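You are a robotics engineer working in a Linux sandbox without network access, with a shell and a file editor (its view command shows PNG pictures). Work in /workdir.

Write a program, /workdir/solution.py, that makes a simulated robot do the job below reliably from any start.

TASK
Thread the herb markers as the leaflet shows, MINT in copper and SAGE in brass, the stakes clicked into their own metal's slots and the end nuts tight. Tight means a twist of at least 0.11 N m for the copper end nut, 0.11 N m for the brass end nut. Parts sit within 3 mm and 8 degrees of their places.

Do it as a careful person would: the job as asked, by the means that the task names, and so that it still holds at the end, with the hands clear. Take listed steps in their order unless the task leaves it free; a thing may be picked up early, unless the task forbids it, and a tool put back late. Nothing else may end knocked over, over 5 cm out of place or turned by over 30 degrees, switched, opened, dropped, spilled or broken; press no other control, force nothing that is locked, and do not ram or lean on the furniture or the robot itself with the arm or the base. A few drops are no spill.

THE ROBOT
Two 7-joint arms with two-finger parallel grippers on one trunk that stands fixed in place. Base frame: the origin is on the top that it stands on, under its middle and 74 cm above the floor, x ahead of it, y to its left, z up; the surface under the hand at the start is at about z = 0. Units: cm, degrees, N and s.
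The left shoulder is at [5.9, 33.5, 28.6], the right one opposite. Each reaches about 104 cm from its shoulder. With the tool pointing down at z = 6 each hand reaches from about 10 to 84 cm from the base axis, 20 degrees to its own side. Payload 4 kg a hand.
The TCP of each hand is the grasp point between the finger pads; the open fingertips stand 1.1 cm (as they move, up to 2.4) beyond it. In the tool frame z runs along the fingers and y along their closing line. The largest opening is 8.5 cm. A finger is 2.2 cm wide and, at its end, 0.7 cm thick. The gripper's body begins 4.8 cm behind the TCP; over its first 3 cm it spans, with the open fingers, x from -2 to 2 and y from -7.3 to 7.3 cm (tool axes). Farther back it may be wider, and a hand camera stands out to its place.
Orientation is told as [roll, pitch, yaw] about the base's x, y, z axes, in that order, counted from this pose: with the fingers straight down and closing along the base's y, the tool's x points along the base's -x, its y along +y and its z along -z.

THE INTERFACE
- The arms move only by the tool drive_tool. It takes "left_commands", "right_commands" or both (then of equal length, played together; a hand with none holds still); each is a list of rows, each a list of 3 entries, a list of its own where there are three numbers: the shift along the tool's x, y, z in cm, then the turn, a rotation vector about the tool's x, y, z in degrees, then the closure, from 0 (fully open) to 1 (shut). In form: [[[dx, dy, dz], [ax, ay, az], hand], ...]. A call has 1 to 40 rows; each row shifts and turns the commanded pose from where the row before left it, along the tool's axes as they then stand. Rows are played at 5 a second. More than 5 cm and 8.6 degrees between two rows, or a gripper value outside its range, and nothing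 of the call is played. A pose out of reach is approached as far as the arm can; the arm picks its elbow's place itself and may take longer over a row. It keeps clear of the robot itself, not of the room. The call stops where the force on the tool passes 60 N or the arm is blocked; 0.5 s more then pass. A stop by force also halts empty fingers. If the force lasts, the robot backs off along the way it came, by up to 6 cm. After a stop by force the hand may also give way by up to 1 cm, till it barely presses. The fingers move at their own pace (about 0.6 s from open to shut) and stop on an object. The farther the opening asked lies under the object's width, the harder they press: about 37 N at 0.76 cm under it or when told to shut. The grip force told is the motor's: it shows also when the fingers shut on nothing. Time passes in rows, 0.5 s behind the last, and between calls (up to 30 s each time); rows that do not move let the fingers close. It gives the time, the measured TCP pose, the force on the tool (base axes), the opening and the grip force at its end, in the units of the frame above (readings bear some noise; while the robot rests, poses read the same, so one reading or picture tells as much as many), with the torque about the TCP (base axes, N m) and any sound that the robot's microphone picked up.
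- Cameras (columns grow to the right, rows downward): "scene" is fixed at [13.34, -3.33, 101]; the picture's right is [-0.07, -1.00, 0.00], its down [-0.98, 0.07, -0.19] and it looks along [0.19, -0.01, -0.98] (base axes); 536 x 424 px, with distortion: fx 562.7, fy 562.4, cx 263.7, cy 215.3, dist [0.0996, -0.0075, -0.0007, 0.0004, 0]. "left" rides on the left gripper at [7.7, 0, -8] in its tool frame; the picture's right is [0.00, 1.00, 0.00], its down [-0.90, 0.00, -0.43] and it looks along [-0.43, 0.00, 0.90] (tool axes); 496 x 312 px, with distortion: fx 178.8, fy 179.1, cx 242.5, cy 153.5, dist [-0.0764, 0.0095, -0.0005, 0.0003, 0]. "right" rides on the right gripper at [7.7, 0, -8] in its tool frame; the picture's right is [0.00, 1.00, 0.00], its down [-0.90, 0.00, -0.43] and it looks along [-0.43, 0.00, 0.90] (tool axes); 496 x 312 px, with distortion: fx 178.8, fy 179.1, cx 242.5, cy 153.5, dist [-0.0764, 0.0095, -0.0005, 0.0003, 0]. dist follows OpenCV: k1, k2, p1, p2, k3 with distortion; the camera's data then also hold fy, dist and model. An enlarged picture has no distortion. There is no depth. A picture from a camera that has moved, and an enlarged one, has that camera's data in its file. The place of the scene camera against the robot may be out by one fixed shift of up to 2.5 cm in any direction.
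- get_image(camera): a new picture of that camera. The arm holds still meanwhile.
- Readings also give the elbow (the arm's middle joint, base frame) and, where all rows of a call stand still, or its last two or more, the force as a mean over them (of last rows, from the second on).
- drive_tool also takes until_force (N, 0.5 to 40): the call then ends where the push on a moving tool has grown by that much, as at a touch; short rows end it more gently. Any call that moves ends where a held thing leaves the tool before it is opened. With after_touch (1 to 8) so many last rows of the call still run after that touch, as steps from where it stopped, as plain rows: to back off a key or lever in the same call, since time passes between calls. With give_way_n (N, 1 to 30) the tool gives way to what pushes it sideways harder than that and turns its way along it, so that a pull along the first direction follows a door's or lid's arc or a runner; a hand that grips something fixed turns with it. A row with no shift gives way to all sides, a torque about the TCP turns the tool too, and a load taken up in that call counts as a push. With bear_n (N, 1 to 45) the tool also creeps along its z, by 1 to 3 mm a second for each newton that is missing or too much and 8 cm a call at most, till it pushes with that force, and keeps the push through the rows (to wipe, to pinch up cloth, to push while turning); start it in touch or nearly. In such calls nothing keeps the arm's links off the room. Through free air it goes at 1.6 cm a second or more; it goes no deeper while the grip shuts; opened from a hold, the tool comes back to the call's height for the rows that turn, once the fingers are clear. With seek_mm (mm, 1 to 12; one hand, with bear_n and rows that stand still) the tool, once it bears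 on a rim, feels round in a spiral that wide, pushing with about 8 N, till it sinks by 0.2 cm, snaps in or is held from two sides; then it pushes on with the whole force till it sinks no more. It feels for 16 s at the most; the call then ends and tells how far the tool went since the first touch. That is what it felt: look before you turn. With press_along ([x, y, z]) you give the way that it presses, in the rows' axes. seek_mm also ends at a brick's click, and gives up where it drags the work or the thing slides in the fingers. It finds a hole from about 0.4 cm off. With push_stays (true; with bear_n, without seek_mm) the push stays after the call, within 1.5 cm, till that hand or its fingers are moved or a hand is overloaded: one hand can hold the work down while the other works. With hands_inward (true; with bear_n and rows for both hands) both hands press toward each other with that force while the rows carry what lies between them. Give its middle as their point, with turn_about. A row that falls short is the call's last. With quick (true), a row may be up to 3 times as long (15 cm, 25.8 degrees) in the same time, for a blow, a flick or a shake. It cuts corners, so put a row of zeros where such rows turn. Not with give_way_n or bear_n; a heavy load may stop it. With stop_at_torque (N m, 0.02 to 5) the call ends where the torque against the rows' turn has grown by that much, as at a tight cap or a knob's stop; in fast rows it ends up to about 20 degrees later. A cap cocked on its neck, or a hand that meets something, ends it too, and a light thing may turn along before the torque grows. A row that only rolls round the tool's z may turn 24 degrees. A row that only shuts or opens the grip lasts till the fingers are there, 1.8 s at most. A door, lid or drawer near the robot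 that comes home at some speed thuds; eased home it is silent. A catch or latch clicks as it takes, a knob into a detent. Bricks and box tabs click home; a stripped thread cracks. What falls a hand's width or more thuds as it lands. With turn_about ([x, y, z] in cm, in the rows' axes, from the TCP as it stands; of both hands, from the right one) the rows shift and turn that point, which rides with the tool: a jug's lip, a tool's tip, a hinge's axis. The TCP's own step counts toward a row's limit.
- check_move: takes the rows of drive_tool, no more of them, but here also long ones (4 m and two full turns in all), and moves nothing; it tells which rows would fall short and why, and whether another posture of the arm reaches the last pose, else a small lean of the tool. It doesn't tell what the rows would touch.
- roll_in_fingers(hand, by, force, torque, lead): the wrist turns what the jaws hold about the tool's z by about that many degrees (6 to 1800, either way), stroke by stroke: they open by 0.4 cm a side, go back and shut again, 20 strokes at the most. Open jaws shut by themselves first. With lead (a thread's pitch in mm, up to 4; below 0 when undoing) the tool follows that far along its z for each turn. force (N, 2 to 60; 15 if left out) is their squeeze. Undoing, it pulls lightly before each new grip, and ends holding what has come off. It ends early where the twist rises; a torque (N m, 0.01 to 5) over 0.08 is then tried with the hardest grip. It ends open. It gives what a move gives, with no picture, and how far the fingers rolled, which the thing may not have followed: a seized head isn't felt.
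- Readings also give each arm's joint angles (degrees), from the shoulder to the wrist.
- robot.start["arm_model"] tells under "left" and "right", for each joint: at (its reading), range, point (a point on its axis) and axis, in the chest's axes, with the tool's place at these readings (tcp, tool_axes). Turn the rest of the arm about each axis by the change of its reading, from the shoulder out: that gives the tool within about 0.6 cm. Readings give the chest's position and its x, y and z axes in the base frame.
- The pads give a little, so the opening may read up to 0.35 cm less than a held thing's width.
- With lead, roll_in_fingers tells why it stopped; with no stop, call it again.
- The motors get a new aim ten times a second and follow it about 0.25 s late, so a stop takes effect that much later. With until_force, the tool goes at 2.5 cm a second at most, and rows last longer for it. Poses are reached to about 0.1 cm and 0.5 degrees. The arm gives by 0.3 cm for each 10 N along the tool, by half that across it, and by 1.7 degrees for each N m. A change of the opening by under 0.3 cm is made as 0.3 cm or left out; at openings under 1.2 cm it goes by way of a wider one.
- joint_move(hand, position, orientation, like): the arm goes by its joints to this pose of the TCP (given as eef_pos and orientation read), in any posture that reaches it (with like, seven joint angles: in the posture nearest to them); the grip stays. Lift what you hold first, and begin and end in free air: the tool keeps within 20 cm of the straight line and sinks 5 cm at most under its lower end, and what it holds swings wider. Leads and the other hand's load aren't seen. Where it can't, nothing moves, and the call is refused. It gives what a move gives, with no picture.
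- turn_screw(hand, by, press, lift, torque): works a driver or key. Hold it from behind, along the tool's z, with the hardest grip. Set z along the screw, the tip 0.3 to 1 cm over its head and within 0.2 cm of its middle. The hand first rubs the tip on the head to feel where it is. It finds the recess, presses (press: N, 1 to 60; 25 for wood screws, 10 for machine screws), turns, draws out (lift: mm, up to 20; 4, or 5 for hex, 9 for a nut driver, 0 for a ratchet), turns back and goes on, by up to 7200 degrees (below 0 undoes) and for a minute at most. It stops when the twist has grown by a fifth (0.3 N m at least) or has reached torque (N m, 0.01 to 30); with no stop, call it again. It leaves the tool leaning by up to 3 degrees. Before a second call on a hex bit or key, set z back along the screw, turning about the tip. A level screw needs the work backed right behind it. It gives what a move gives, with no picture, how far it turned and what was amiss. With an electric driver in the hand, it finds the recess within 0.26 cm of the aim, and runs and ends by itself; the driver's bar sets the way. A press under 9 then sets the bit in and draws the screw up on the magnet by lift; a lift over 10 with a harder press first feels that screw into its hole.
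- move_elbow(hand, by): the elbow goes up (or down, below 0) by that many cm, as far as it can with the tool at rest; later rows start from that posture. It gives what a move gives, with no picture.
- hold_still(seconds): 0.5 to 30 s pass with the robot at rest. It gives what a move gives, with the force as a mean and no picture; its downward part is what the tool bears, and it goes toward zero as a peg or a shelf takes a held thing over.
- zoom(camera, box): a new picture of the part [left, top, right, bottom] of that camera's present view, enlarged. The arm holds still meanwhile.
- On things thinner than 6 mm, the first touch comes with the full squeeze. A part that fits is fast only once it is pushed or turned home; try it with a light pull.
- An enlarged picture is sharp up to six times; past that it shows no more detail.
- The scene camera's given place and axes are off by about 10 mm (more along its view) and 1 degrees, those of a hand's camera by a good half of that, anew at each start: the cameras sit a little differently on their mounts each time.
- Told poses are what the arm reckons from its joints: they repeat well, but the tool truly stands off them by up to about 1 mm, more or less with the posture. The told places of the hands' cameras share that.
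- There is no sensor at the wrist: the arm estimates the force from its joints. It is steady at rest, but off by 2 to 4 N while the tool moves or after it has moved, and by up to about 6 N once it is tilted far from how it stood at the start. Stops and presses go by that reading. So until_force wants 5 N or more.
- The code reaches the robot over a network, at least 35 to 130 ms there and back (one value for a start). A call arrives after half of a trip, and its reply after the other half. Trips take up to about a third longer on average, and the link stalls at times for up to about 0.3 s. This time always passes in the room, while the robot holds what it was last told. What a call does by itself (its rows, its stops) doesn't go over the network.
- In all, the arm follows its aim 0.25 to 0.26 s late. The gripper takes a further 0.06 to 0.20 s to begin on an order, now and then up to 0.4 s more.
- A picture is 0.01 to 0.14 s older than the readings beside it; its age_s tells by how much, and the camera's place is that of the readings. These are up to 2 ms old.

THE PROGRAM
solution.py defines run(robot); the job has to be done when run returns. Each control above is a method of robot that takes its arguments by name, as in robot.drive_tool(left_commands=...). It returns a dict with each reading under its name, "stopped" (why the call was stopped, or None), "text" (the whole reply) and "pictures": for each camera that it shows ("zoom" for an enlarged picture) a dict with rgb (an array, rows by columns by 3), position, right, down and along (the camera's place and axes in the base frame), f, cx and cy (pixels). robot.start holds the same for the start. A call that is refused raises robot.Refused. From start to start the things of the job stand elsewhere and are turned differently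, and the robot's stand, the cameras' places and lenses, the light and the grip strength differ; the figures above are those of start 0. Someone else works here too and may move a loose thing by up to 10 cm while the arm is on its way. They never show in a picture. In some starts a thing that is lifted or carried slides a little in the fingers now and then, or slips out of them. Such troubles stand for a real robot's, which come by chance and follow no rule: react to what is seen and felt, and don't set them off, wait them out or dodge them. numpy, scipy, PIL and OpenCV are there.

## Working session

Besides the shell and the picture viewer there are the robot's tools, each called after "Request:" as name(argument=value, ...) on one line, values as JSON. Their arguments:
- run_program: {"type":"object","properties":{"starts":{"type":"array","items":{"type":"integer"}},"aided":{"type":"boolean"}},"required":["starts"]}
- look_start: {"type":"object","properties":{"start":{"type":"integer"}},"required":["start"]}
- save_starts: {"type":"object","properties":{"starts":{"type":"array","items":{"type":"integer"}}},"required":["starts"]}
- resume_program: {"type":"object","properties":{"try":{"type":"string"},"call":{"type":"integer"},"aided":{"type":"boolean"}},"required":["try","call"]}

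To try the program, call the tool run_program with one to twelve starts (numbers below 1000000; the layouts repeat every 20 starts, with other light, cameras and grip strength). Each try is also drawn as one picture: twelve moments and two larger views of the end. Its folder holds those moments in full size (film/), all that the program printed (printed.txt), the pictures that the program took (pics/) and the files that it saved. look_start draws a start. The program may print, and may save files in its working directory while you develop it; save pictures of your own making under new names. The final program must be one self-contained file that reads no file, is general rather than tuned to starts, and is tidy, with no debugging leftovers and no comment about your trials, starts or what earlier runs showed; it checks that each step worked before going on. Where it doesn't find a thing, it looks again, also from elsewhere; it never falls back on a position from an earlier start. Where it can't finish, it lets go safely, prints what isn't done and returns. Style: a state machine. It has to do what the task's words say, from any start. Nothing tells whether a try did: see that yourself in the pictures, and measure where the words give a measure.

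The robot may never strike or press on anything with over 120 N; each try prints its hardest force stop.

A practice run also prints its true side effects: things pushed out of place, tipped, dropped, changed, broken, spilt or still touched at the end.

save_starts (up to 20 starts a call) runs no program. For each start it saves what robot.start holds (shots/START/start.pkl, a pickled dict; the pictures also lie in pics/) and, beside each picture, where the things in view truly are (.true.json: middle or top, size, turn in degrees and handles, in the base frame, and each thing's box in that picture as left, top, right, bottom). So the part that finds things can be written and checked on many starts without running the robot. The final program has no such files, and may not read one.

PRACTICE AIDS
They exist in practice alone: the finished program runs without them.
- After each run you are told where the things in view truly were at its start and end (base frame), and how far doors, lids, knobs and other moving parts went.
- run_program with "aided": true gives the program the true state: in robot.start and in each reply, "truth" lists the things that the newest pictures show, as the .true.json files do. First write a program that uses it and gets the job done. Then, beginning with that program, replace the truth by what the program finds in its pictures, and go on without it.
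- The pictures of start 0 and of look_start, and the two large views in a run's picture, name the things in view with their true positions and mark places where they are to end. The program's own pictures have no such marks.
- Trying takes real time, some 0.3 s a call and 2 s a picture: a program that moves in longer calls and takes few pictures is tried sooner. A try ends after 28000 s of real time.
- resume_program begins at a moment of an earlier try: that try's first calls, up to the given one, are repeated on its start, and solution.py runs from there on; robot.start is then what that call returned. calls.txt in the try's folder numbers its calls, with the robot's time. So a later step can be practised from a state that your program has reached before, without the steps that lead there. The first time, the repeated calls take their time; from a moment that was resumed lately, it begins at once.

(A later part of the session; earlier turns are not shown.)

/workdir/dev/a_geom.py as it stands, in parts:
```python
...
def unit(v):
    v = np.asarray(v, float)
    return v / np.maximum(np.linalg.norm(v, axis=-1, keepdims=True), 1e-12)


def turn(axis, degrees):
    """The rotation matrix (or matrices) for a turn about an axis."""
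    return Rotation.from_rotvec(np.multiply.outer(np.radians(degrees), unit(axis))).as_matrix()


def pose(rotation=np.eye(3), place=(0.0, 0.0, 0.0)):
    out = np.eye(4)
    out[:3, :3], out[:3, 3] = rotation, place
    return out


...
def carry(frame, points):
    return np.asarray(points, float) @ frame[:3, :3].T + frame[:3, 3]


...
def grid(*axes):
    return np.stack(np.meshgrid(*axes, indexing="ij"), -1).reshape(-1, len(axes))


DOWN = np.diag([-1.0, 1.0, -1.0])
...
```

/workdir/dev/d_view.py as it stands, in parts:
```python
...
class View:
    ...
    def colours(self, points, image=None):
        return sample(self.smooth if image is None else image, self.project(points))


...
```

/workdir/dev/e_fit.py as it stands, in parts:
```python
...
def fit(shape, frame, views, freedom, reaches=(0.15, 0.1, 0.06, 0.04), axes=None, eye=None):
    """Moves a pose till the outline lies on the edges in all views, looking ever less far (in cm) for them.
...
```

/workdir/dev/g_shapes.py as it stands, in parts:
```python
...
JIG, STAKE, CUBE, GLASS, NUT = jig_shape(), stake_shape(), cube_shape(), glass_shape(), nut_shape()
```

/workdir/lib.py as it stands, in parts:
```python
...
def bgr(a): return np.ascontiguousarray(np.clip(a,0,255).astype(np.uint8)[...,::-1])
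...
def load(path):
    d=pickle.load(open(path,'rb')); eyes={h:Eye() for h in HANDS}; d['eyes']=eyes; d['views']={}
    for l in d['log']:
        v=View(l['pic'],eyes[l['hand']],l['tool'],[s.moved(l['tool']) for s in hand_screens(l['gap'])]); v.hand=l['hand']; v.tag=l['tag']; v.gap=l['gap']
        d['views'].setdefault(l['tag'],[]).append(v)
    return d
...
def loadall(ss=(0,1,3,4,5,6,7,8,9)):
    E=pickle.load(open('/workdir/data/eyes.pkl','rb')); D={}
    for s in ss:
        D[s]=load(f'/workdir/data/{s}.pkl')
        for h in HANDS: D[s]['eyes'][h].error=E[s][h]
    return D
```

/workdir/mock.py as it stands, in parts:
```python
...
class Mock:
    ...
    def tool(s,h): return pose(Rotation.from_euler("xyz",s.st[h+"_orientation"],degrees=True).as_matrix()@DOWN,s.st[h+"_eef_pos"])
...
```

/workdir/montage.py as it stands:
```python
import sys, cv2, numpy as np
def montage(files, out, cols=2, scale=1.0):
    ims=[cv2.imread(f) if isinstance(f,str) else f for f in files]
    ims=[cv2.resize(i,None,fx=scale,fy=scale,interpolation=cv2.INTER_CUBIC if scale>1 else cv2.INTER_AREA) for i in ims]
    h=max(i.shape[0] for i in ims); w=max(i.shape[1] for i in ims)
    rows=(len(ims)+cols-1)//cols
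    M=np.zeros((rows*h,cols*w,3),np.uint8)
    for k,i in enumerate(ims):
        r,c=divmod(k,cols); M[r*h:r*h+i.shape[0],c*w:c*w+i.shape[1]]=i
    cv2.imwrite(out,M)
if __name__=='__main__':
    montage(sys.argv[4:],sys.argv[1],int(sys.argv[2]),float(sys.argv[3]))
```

View /workdir/v/m.png

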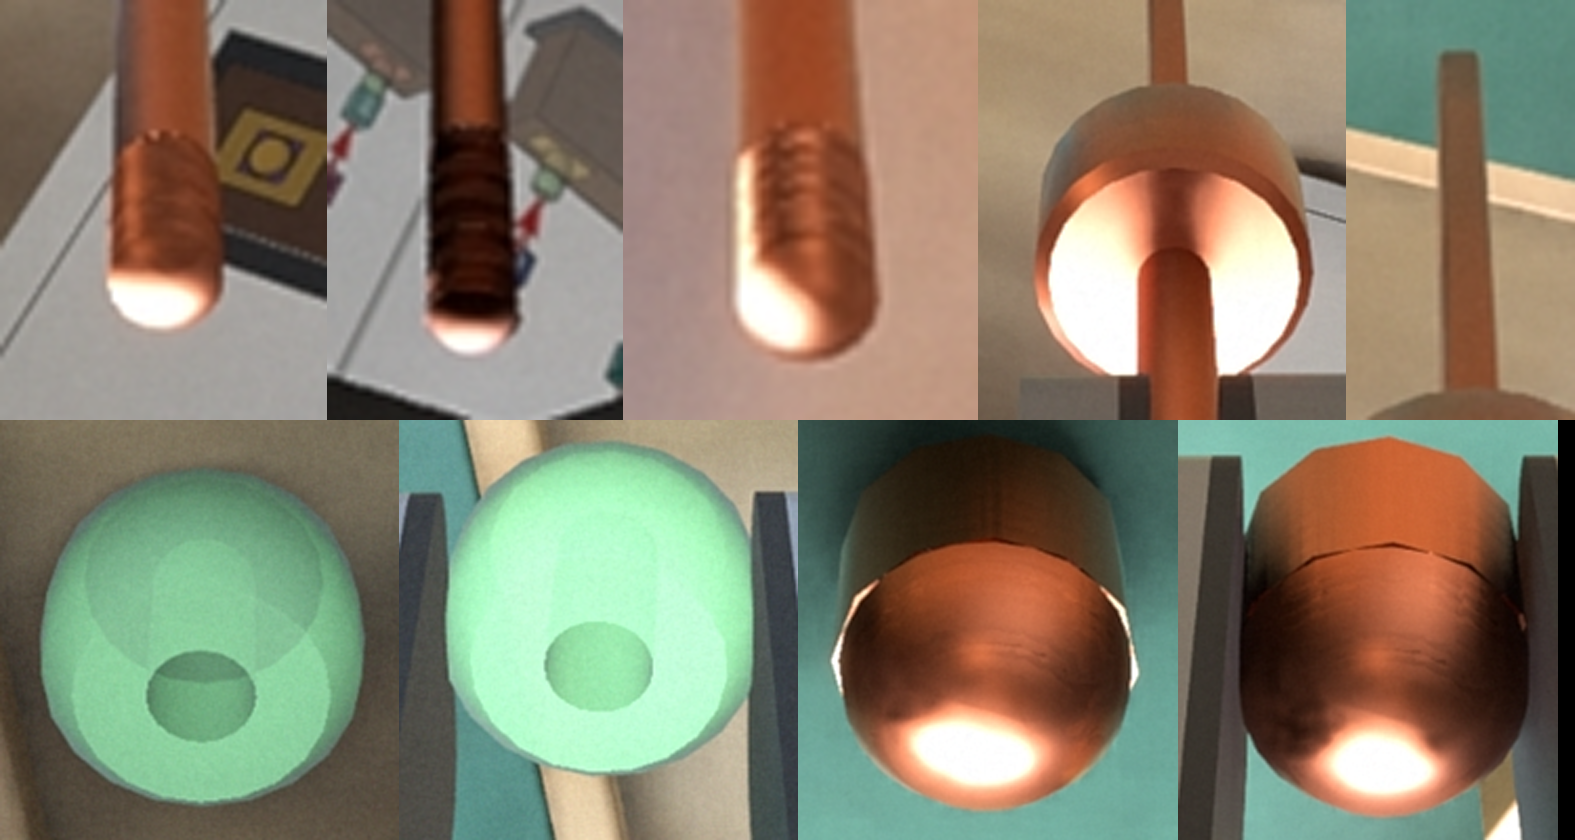

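```bash
cd /workdir; cat > t9.py <<'E'
from lib import *
D=loadall(); ims=[]
for s in (5,8):
    d=D[s]
    for v in (d['views']['survey'][0],d['views']['middle'][0],d['views']['survey'][1]): ims.append(bgr(v.rgb))
print([(v.tool[:3,3],v.place,v.focal) for v in (d['views']['survey'][0],d['views']['middle'][0])])
montage(ims,'v/m.png',3,1.15)
for s,d in D.items():
    P=[(k,np.array(t['centre']),t['tilt']) for k,t in d['truth'].items() if ('bead' in k or 'glass' in k or 'nut' in k) and 'board' not in k]
    A=np.array([p[1] for p in P]); dd=np.linalg.norm(A[:,None,:2]-A[None,:,:2],axis=2)+99*np.eye(len(A))
    print(s,len(A),'nearest',np.sort(dd.min(1))[:6:2],'x',A[:,0].min(),A[:,0].max(),'y',A[:,1].min(),A[:,1].max(),[(p[0][:6],p[2]) for p in P if p[2]>2])
E
python3 t9.py
```

```text
[(array([35.77, 22.96, 35.65]), array([30.07, 22.79, 46.  ]), array([302.8, 302.8])), (array([36.79, -0.05, 35.68]), array([31.13, -0.15, 46.03]), array([286.9, 286.9]))]
0 14 nearest [4.11 4.84 5.2 ] x 25.5 48.5 y -35.2 27.4 [('yellow', 22)]
1 14 nearest [4.31 5.21 5.31] x 15.1 37.3 y -38.4 29.5 [('red le', 90), ('purple', 29)]
3 14 nearest [4.44 4.91 5.11] x 20.9 42.3 y -36.4 36.7 [('pink l', 90), ('green ', 90), ('orange', 90)]
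4 14 nearest [4.34 5.2  5.39] x 16.1 43.0 y -41.2 27.3 [('orange', 24), ('purple', 30), ('brass ', 88)]
5 14 nearest [4.16 5.   5.1 ] x 15.6 38.1 y -36.6 34.0 [('red le', 90), ('glass1', 90), ('copper', 90)]
6 14 nearest [4.08 5.2  5.5 ] x 20.1 42.9 y -39.9 31.0 [('yellow', 90), ('red le', 90), ('glass2', 90)]
7 14 nearest [4.8  4.94 5.2 ] x 26.2 45.7 y -28.9 32.9 [('pink l', 90), ('red le', 27), ('glass3', 90), ('blue l', 90)]
8 14 nearest [3.7  4.32 5.2 ] x 15.3 39.8 y -31.1 40.2 [('glass3', 90), ('blue l', 90)]
9 14 nearest [3.73 4.03 4.12] x 16.5 39.3 y -41.1 28.6 [('teal l', 31), ('red le', 26), ('glass1', 37)]
```

View /workdir/v/m.png

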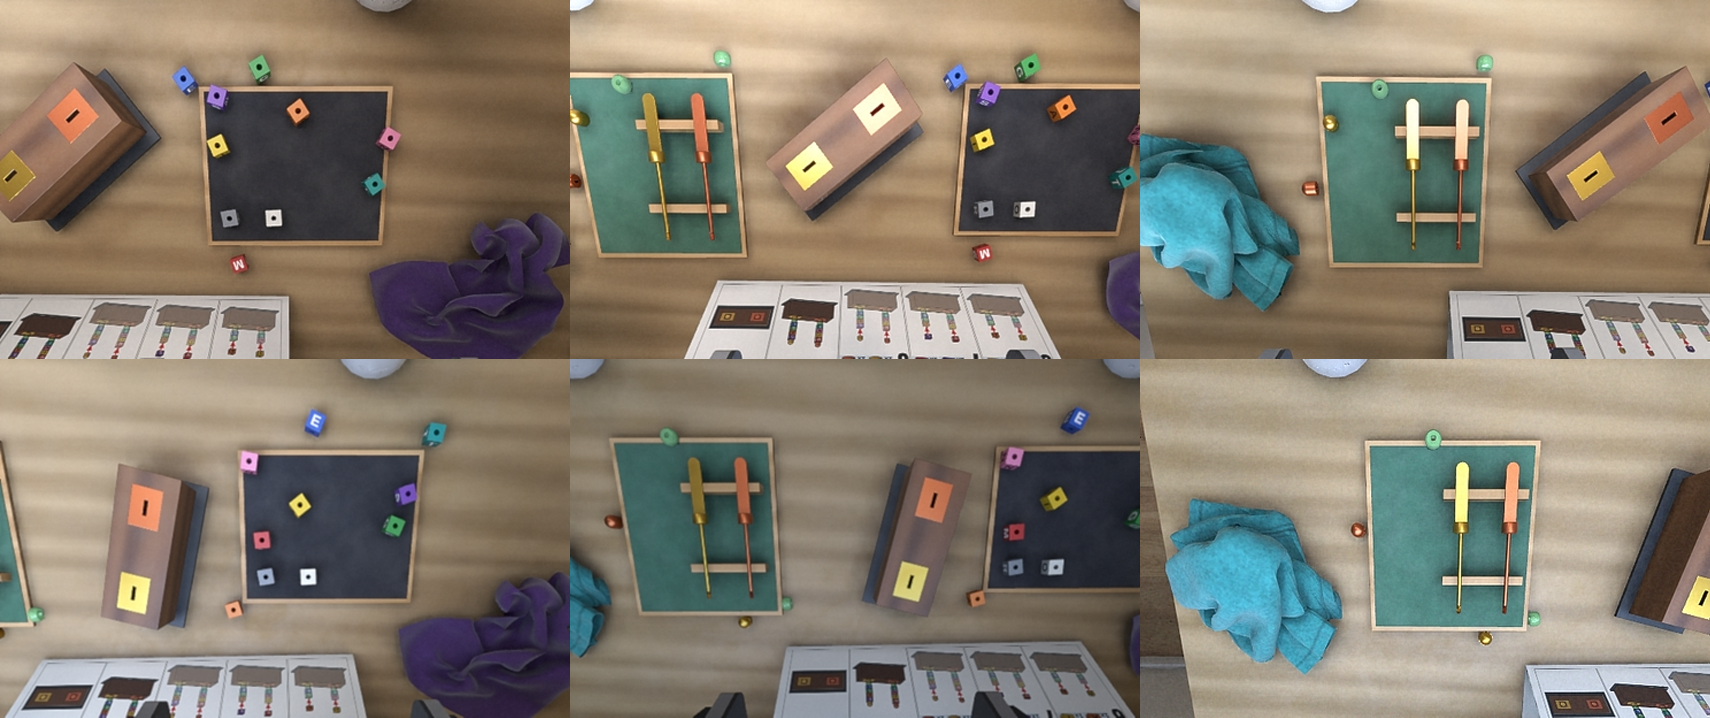

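```bash
cd /workdir
cat > t10.py <<'E'
from lib import *
D=loadall(); acc={}
def face(v,F,n,N=90):
    s=(np.arange(N)+.5)/N*1.8-.9; right=np.cross(Z,n); P=(n*.9+grid(-s,s)@np.array([Z,right])).reshape(N,N,3)
    return v.colours(carry(F,P),v.rgb)
items=[]
for s,d in D.items():
    for k,vs in d['views'].items():
        if 'letter' in k and d['truth'][k]['tilt']==0:
            t=d['truth'][k]; F,a=fit(CUBE,pose(turn(Z,t['yaw']),t['centre']),vs,(.15,.15,.05,.01,.01,2),(.12,.08,.05,.03)); items.append((k,F,vs))
for k,F,vs in items:
    for v in vs:
        for n in (X,Y,-X,-Y):
            c=unit(v.place-F[:3,3])@(F[:3,:3]@n)
            if c>.3: p=face(v,F,n); acc.setdefault(k,[]).append(p)
ims=[]; M={}
for k,L in acc.items():
    m=np.mean(L,0); M[k]=m; ims.append(bgr(m)); g=np.linalg.norm(m-np.median(m[8:-8,8:-8].reshape(-1,3),0),axis=2)[10:-10,10:-10]; b=cv2.resize(g,None,fx=5,fy=5)>.5*np.percentile(g,98); ys,xs=np.nonzero(b)
    print(k,len(L),'top %.3f bottom %.3f left %.3f right %.3f'%(.7-ys.min()*.004,.7-(ys.max()+1)*.004,xs.min()*.004-.7,(xs.max()+1)*.004-.7))
pickle.dump(M,open('data/letters.pkl','wb'))
e=load('runs/013_start3/log.pkl')
for l,v in zip([l for l in e['log'] if l['tag']=='at'][1:5],e['views']['at'][1:5]):
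    v.eye.error=l['eye']; t=min([t for t in l['truth'] if 'letter' in t['name']],key=lambda t:np.linalg.norm(np.array(t['centre'])-l['tool'][:3,3]))
    F,a=fit(CUBE,pose(l['tool'][:3,:3]@DOWN,t['centre']),[v],(.15,.15,.1,.5,.5,2),(.12,.08,.05,.03,.02)); ims.append(bgr(face(v,F,-X))); print(t['name'],F[:3,3]-t['centre'],a)
montage(ims,'v/m.png',7,2.5)
E
python3 t10.py
```

```text
teal letter bead 4 top 0.432 bottom -0.636 left -0.396 right 0.460
green letter bead 4 top 0.476 bottom -0.544 left -0.604 right 0.400
pink letter bead 6 top 0.456 bottom -0.584 left -0.432 right 0.456
yellow letter bead 3 top 0.408 bottom -0.620 left -0.084 right 0.132
orange letter bead 3 top 0.680 bottom -0.700 left -0.700 right 0.548
purple letter bead 5 top 0.424 bottom -0.664 left -0.400 right 0.452
white letter bead 2 top 0.420 bottom -0.620 left -0.520 right 0.524
teal letter bead [-0.04 -0.01  0.  ] 0.44001247800808996
yellow letter bead [-0.06 -0.14 -0.01] 0.9295236356773083
red letter bead [-0.09 -0.    0.03] 0.6706345255329068
purple letter bead [ 0.03  0.03 -0.08] 0.36986861372960705
```

View /workdir/v/m.png

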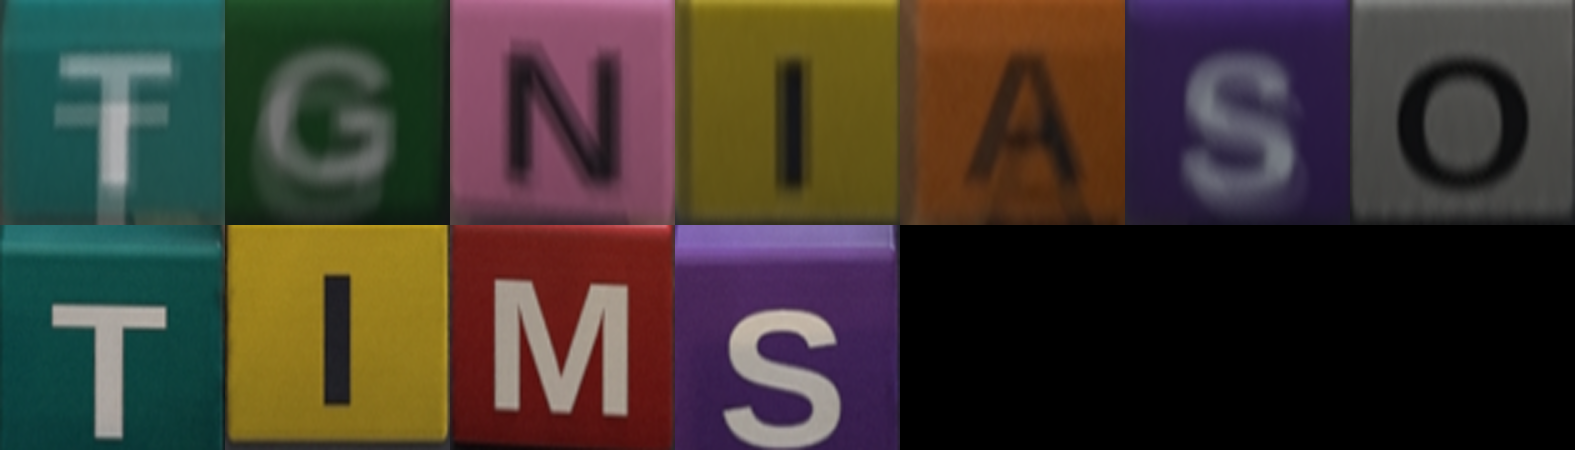

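```bash
cd /workdir; ls -la . dev data runs shots | head -120; wc -l dev/*.py *.py
```

```text
.:
total 148
drwxr-xr-x 10 agent agent  4096 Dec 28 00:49 .
drwxr-xr-x 22 root  root   4096 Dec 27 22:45 ..
drwxr-xr-x  2 agent agent  4096 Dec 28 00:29 __pycache__
-rwxr-xr-x  1 agent agent   153 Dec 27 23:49 build.sh
drwxr-xr-x  2 agent agent  4096 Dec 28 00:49 data
drwxr-xr-x  2 agent agent  4096 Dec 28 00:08 dev
-rw-r--r--  1 agent agent  4013 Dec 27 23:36 lib.py
-rw-r--r--  1 agent agent  2407 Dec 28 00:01 mock.py
-rw-r--r--  1 agent agent   628 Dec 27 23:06 montage.py
drwxr-xr-x  2 agent agent  4096 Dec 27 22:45 pics
drwxr-xr-x 28 agent agent  4096 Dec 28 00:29 runs
drwxr-xr-x 12 agent agent  4096 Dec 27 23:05 shots
-rw-r--r--  1 agent agent 45558 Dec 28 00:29 solution.py
drwxr-xr-x  3 agent agent  4096 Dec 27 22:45 start0
-rw-r--r--  1 agent agent  2237 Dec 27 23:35 t1.py
-rw-r--r--  1 agent agent  1564 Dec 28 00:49 t10.py
-rw-r--r--  1 agent agent  2498 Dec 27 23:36 t2.py
-rw-r--r--  1 agent agent   346 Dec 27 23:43 t3.py
-rw-r--r--  1 agent agent  1281 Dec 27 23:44 t4.py
-rw-r--r--  1 agent agent   697 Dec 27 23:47 t5.py
-rw-r--r--  1 agent agent   617 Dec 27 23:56 t6.py
-rw-r--r--  1 agent agent   302 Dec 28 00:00 t7.py
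-rw-r--r--  1 agent agent   718 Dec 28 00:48 t8.py
-rw-r--r--  1 agent agent   728 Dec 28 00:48 t9.py
drwxr-xr-x  2 agent agent  4096 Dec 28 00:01 v

data:
total 202448
drwxr-xr-x  2 agent agent     4096 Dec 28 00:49 .
drwxr-xr-x 10 agent agent     4096 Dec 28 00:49 ..
-rw-r--r--  1 agent agent 23471409 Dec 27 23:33 0.pkl
-rw-r--r--  1 agent agent 23006921 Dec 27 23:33 1.pkl
-rw-r--r--  1 agent agent 22542030 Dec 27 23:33 3.pkl
-rw-r--r--  1 agent agent 22542276 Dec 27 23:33 4.pkl
-rw-r--r--  1 agent agent 22076743 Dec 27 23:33 5.pkl
-rw-r--r--  1 agent agent 23471816 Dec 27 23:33 6.pkl
-rw-r--r--  1 agent agent 23471407 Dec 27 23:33 7.pkl
-rw-r--r--  1 agent agent 23006509 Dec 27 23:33 8.pkl
-rw-r--r--  1 agent agent 23006497 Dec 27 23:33 9.pkl
-rw-r--r--  1 agent agent     3103 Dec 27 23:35 eyes.pkl
-rw-r--r--  1 agent agent   680985 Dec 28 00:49 letters.pkl

dev:
total 100
drwxr-xr-x  2 agent agent  4096 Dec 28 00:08 .
drwxr-xr-x 10 agent agent  4096 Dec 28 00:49 ..
-rw-r--r--  1 agent agent  2240 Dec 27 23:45 a_geom.py
-rw-r--r--  1 agent agent  3292 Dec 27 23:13 b_arm.py
-rw-r--r--  1 agent agent  4784 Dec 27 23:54 c_room.py
-rw-r--r--  1 agent agent  4603 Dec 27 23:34 d_view.py
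-rw-r--r--  1 agent agent 10338 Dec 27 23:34 e_fit.py
-rw-r--r--  1 agent agent 11242 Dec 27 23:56 f_rig.py
-rw-r--r--  1 agent agent  2610 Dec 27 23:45 g_shapes.py
-rw-r--r--  1 agent agent  1036 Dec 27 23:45 h_calib.py
-rw-r--r--  1 agent agent  1967 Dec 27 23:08 x0.py
-rw-r--r--  1 agent agent  2807 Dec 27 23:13 x1.py
-rw-r--r--  1 agent agent  2712 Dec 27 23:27 x2.py
-rw-r--r--  1 agent agent  4100 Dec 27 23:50 x3.py
-rw-r--r--  1 agent agent  3484 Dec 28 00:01 x4.py
-rw-r--r--  1 agent agent   658 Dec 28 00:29 x5.py
-rw-r--r--  1 agent agent  2750 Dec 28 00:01 x_dev.py
-rw-r--r--  1 agent agent  2005 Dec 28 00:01 x_resume.py

runs:
total 112
drwxr-xr-x 28 agent agent 4096 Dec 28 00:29 .
drwxr-xr-x 10 agent agent 4096 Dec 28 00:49 ..
drwxr-xr-x  4 agent agent 4096 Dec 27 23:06 002_start0
drwxr-xr-x  4 agent agent 4096 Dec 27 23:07 003_start3
drwxr-xr-x  4 agent agent 4096 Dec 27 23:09 004_start3
drwxr-xr-x  4 agent agent 4096 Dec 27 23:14 005_start3
drwxr-xr-x  4 agent agent 4096 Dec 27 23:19 006_start3
drwxr-xr-x  4 agent agent 4096 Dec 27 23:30 007_start0
drwxr-xr-x  4 agent agent 4096 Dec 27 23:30 007_start1
drwxr-xr-x  4 agent agent 4096 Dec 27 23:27 007_start2
drwxr-xr-x  4 agent agent 4096 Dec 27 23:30 007_start4
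drwxr-xr-x  4 agent agent 4096 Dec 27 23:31 007_start5
drwxr-xr-x  4 agent agent 4096 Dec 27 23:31 007_start6
drwxr-xr-x  4 agent agent 4096 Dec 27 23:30 007_start7
drwxr-xr-x  4 agent agent 4096 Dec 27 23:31 007_start8
drwxr-xr-x  4 agent agent 4096 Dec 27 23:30 007_start9
drwxr-xr-x  4 agent agent 4096 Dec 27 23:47 008_start0
drwxr-xr-x  4 agent agent 4096 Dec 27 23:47 008_start3
drwxr-xr-x  4 agent agent 4096 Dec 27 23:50 009_start0
drwxr-xr-x  4 agent agent 4096 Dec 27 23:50 009_start3
drwxr-xr-x  4 agent agent 4096 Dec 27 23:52 010_start0
drwxr-xr-x  4 agent agent 4096 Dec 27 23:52 010_start3
drwxr-xr-x  4 agent agent 4096 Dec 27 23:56 011_start3
drwxr-xr-x  4 agent agent 4096 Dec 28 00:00 012_start3
drwxr-xr-x  4 agent agent 4096 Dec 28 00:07 013_start3
drwxr-xr-x  4 agent agent 4096 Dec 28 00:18 014_start3
drwxr-xr-x  4 agent agent 4096 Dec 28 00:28 015_start3
drwxr-xr-x  4 agent agent 4096 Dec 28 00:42 016_start3

shots:
total 48
drwxr-xr-x 12 agent agent 4096 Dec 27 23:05 .
drwxr-xr-x 10 agent agent 4096 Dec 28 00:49 ..
drwxr-xr-x  3 agent agent 4096 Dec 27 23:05 0
drwxr-xr-x  3 agent agent 4096 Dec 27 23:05 1
drwxr-xr-x  3 agent agent 4096 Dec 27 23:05 2
drwxr-xr-x  3 agent agent 4096 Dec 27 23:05 3
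drwxr-xr-x  3 agent agent 4096 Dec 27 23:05 4
drwxr-xr-x  3 agent agent 4096 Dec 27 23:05 5
drwxr-xr-x  3 agent agent 4096 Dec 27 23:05 6
drwxr-xr-x  3 agent agent 4096 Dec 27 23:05 7
drwxr-xr-x  3 agent agent 4096 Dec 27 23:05 8
drwxr-xr-x  3 agent agent 4096 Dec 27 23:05 9
    84 dev/a_geom.py
    59 dev/b_arm.py
   104 dev/c_room.py
   101 dev/d_view.py
   194 dev/e_fit.py
   212 dev/f_rig.py
    54 dev/g_shapes.py
    21 dev/h_calib.py
    34 dev/x0.py
    41 dev/x1.py
    48 dev/x2.py
    52 dev/x3.py
    40 dev/x4.py
     6 dev/x5.py
    40 dev/x_dev.py
     2 dev/x_resume.py
    60 lib.py
    34 mock.py
    12 montage.py
   877 solution.py
    38 t1.py
    25 t10.py
    37 t2.py
    10 t3.py
    24 t4.py
    15 t5.py
    13 t6.py
     7 t7.py
     7 t8.py
    11 t9.py
  2262 total
```

```bash
cd /workdir; cat build.sh; cat dev/a_geom.py dev/b_arm.py dev/c_room.py
```

```text
#!/bin/bash
cd /workdir; cat dev/[a-w]_*.py $(for x in "$@"; do echo dev/$x.py; done) > solution.py; python3 -m py_compile solution.py && wc solution.py
"""Threads the herb markers: MINT on the copper stake, SAGE on the brass one.

Lengths are in cm, angles in degrees and forces in N. Poses are 4 x 4 matrices.
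"""
import itertools

import cv2
import numpy as np
from scipy import ndimage, optimize
from scipy.spatial.transform import Rotation

X, Y, Z = np.eye(3)
HANDS = ("left", "right")


# ---------------------------------------------------------------- geometry

def unit(v):
    v = np.asarray(v, float)
    return v / np.maximum(np.linalg.norm(v, axis=-1, keepdims=True), 1e-12)


def turn(axis, degrees):
    """The rotation matrix (or matrices) for a turn about an axis."""
    return Rotation.from_rotvec(np.multiply.outer(np.radians(degrees), unit(axis))).as_matrix()


def pose(rotation=np.eye(3), place=(0.0, 0.0, 0.0)):
    out = np.eye(4)
    out[:3, :3], out[:3, 3] = rotation, place
    return out


def inverse(frame):
    return pose(frame[:3, :3].T, -frame[:3, :3].T @ frame[:3, 3])


def carry(frame, points):
    return np.asarray(points, float) @ frame[:3, :3].T + frame[:3, 3]


def shifted(frame, by):
    return pose(frame[:3, :3], frame[:3, 3] + by)


def nudge(step):
    """The pose for a small step: a shift, then a rotation vector in radians."""
    return pose(Rotation.from_rotvec(step[3:]).as_matrix(), step[:3])


def angle_between(a, b):
    return float(np.degrees(np.arccos(np.clip(unit(a) @ unit(b), -1, 1))))


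def turn_between(a, b):
    return float(np.degrees(Rotation.from_matrix(a[:3, :3].T @ b[:3, :3]).magnitude()))


def heading(v):
    return float(np.degrees(np.arctan2(v[1], v[0])))


def wrap(degrees, period=360.0):
    return (degrees + period / 2) % period - period / 2


def swing(a, b):
    """The shortest rotation that takes direction a to direction b."""
    axis = np.cross(a, b)
    if np.linalg.norm(axis) < 1e-9:
        axis = np.cross(a, X if abs(unit(a)[0]) < 0.9 else Y)
    return turn(axis, angle_between(a, b))


def grid(*axes):
    return np.stack(np.meshgrid(*axes, indexing="ij"), -1).reshape(-1, len(axes))


DOWN = np.diag([-1.0, 1.0, -1.0])


def downward(yaw, lean=0.0):
    """A tool orientation with the fingers down; a lean above 0 raises the camera's side."""
    return turn(Z, yaw) @ DOWN @ turn(Y, lean)


# ---------------------------------------------------------------- the arms' kinematics

class Arm:
    """An arm as a chain of turns about z, y, z, y, z, y, z from its stretched-up posture."""

    def __init__(self, model, chest):
        points, axes = carry(chest, model["point"]), unit(model["axis"]) @ chest[:3, :3].T
        points = np.vstack([points, carry(chest, model["tcp"])])
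        for i, reading in enumerate(model["at"]):
            undo = turn(axes[i], -reading)
            points[i + 1:] = (points[i + 1:] - points[i]) @ undo.T + points[i]
            axes[i + 1:] = axes[i + 1:] @ undo.T
        self.signs = np.sign(axes.sum(axis=1))
        self.limits = np.array(model["range"], float)
        self.shoulder = np.array([points[0, 0], points[0, 1], points[1, 2]])
        self.links = np.diff(points[[1, 3, 5, 7], 2])
        self.offsets = np.diff(points[[0, 2, 4], 1])
        self.side = np.sign(self.shoulder[1])

    def forward(self, joints):
        """Elbows, wrists and tool poses for rows of joint angles."""
        a = np.atleast_2d(joints) * self.signs
        base = turn(Z, a[:, 0])
        upper = base @ turn(Y, a[:, 1]) @ turn(Z, a[:, 2])
        lower = upper @ turn(Y, a[:, 3])
        hand = lower @ turn(Z, a[:, 4]) @ turn(Y, a[:, 5]) @ turn(Z, a[:, 6] + 180)
        elbows = self.shoulder + self.offsets[0] * base[:, :, 1] + self.links[0] * upper[:, :, 2]
        wrists = elbows + self.offsets[1] * upper[:, :, 1] + self.links[1] * lower[:, :, 2]
        tools = np.tile(np.eye(4), (len(a), 1, 1))
        tools[:, :3, :3], tools[:, :3, 3] = hand, wrists + self.links[2] * hand[:, :, 2]
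        return elbows, wrists, tools

    def postures(self, tool, swivels):
        """Joint angles for a tool pose, one row for each outward swivel of the elbow."""
        first, second, last = self.links
        swivels = -self.side * np.radians(swivels)[:, None]
        wrist = reach = np.tile(tool[:3, 3] - last * tool[:3, 2] - self.shoulder, (len(swivels), 1))
        for _ in range(2):
            far, line = np.linalg.norm(reach, axis=1, keepdims=True), unit(reach)
            along = np.clip((far ** 2 + first ** 2 - second ** 2) / (2 * far * first), -1, 1)
            up = unit(Z - line * line[:, 2:])
            out = np.cos(swivels) * up + np.sin(swivels) * np.cross(line, up)
            upper_z, hinge = along * line + np.sqrt(1 - along ** 2) * out, np.cross(out, line)
            reach = wrist - self.offsets[0] * unit(np.cross(Z, upper_z)) - self.offsets[1] * hinge
        bend = np.degrees(np.arccos(np.clip((far ** 2 - first ** 2 - second ** 2) / (2 * first * second), -1, 1)))
        upper = np.stack([np.cross(hinge, upper_z), hinge, upper_z], axis=-1)
        hand = (upper @ turn(Y, bend[:, 0])).transpose(0, 2, 1) @ tool[:3, :3] @ turn(Z, 180)
        return np.hstack([self.zyz(upper), bend, self.zyz(hand)]) * self.signs

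    @staticmethod
    def zyz(m):
        return np.degrees(np.stack([np.arctan2(m[:, 1, 2], m[:, 0, 2]), np.arccos(np.clip(m[:, 2, 2], -1, 1)),
                                    np.arctan2(m[:, 2, 1], -m[:, 2, 0])], axis=-1))

    def slack(self, joints):
        """How many degrees each joint has to spare."""
        return np.minimum(joints - self.limits[:, 0], self.limits[:, 1] - joints)


# ---------------------------------------------------------------- room to move in

class Block:
    """A box with rounded edges; with zero sides it is a capsule or a ball."""

    def __init__(self, frame, half, radius=0.0):
        self.frame, self.half, self.radius = frame, np.array(half, float), radius

    @classmethod
    def between(cls, low, high, frame=np.eye(4), radius=0.0):
        low, high = np.array(low, float), np.array(high, float)
        return cls(frame @ pose(place=(low + high) / 2), np.abs(high - low) / 2, radius)

    @classmethod
    def capsule(cls, a, b, radius):
        a, b = np.array(a, float), np.array(b, float)
        return cls(pose(swing(Z, b - a), (a + b) / 2), (0, 0, np.linalg.norm(b - a) / 2), radius)

    def moved(self, frame):
        return Block(frame @ self.frame, self.half, self.radius)

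    def distance(self, points):
        over = np.abs((points - self.frame[:3, 3]) @ self.frame[:3, :3]) - self.half
        return np.linalg.norm(np.maximum(over, 0), axis=-1) + np.minimum(over.max(axis=-1), 0) - self.radius

    def hides(self, eye, points):
        """Which of the points lie behind or in this block as seen from the eye."""
        back, half = inverse(self.frame), self.half + self.radius
        start = carry(back, eye)
        rays = carry(back, points) - start
        rays[np.abs(rays) < 1e-9] = 1e-9
        a, b = (-half - start) / rays, (half - start) / rays
        enters, leaves = np.minimum(a, b).max(axis=-1), np.maximum(a, b).min(axis=-1)
        return (enters < leaves) & (enters < 1) & (leaves > 0)


OPEN = 8.5
PAD_HALF, PAD_THICK, PAD_LONG = 1.1, 0.75, 3.75
PALM = -4.8
CAMERA = np.array([7.7, 0.0, -8.0])


def fingertip(gap):
    """How far the fingertips stand beyond the TCP at an opening."""
    return 5.7 * np.sqrt(1 - (gap / 11.4 - 0.105) ** 2) - 3.28


def hand_balls(gap):
    """The hand as rows of x, y, z and radius in the tool frame."""
    tip, inner = fingertip(gap), gap / 2
    pad = grid(np.linspace(-PAD_HALF, PAD_HALF, 5), (inner, inner + PAD_THICK),
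               tip - np.array([0, 0.4, 0.9, 1.5, 2.2, 3.0]), [0.0])
    knuckle, elbow = np.array([0, inner + 1.1, tip - 4.3, 1.1]), np.array([0, 4.6 + 0.15 * gap, -6.5, 1.5])
    link = np.linspace(knuckle, elbow, 4)
    half = np.vstack([pad, link + (0.7, 0, 0, 0), link - (0.7, 0, 0, 0),
                      [(0, 1.2, -6.9, 2.1), (0, 3.4, -7.5, 2.1), (6.0, 2.4, -15.7, 2.8)]])
    body = [(8.4, 0, -9.9, 2.4), (5.5, 0, -11, 2.0), (-3.6, 0, -10.5, 2.2), (0, 0, -11.5, 4.1)]
    wrist = [(0, 0, z, 4.6) for z in (-16, -21, -26)]
    return np.vstack([half, half * (1, -1, 1, 1), body, wrist])


def hand_blocks(gap):
    """The hand and wrist as an obstacle for the other arm."""
    tip, outer = fingertip(gap), gap / 2 + PAD_THICK
    return [Block.between((-PAD_HALF, -outer, tip), (PAD_HALF, outer, tip - 3.5)),
            Block.between((-1, -outer - 1.5, tip - 4.2), (1, outer + 1.5, -5), radius=1.0),
            Block.between((-1, -6.3, -5.5), (1, 6.3, -9), radius=1.0),
            Block.between((0, -2.5, -10), (8.4, 2.5, -16), radius=2.5), Block.capsule((0, 0, -11), (0, 0, -31), 5)]


def hand_screens(gap):
    """Blocks that cover what the hand hides from its own camera."""
    tip, inner = fingertip(gap), gap / 2
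    blocks = [Block.between((-2.1, -7.5, -10), (2.1, 7.5, PALM + 0.1))]
    for side in (1, -1):
        blocks += [Block.between((-1.17, side * (inner + 0.04), tip + 0.07), (1.17, side * (inner + 0.9), tip - 3.8)),
                   Block.between((-2.0, side * (inner - 0.1), tip - 3.7), (2.0, side * (inner + 4.5), PALM))]
    return blocks


def clearance(balls, blocks):
    """The least distance from rows of balls (the last two axes) to any of the blocks."""
    gaps = [(block.distance(balls[..., :3]) - balls[..., 3]).min(axis=-1) for block in blocks]
    return np.min(gaps, axis=0) if gaps else np.full(balls.shape[:-2], 99.0)


def place_balls(frames, balls):
    frames = np.asarray(frames).reshape(-1, 4, 4)
    centres = balls[:, :3] @ frames[:, :3, :3].transpose(0, 2, 1) + frames[:, None, :3, 3]
    return np.concatenate([centres, np.broadcast_to(balls[:, 3:], centres.shape[:2] + (1,))], axis=-1)


def arm_balls(arm, joints):
    """The outer half of the upper arm, the forearm and the wrist, for rows of joint angles."""
    elbows, wrists, _ = arm.forward(joints)
    upper = np.linspace((arm.shoulder + elbows) / 2, elbows, 4, axis=1)
    centres = np.concatenate([upper, np.linspace(elbows, wrists, 7, axis=1)[:, 1:]], axis=1)
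    return np.concatenate([centres, np.full(centres.shape[:2] + (1,), 5.5)], axis=-1)


TABLE = Block.between((-60, -150, -20), (150, 150, 0))
TRUNK = [Block.capsule((-2, 0, 0), (-2, 0, 110), 4.0), Block.between((-10, -4.5, 0), (7, 4.5, 13))]
```

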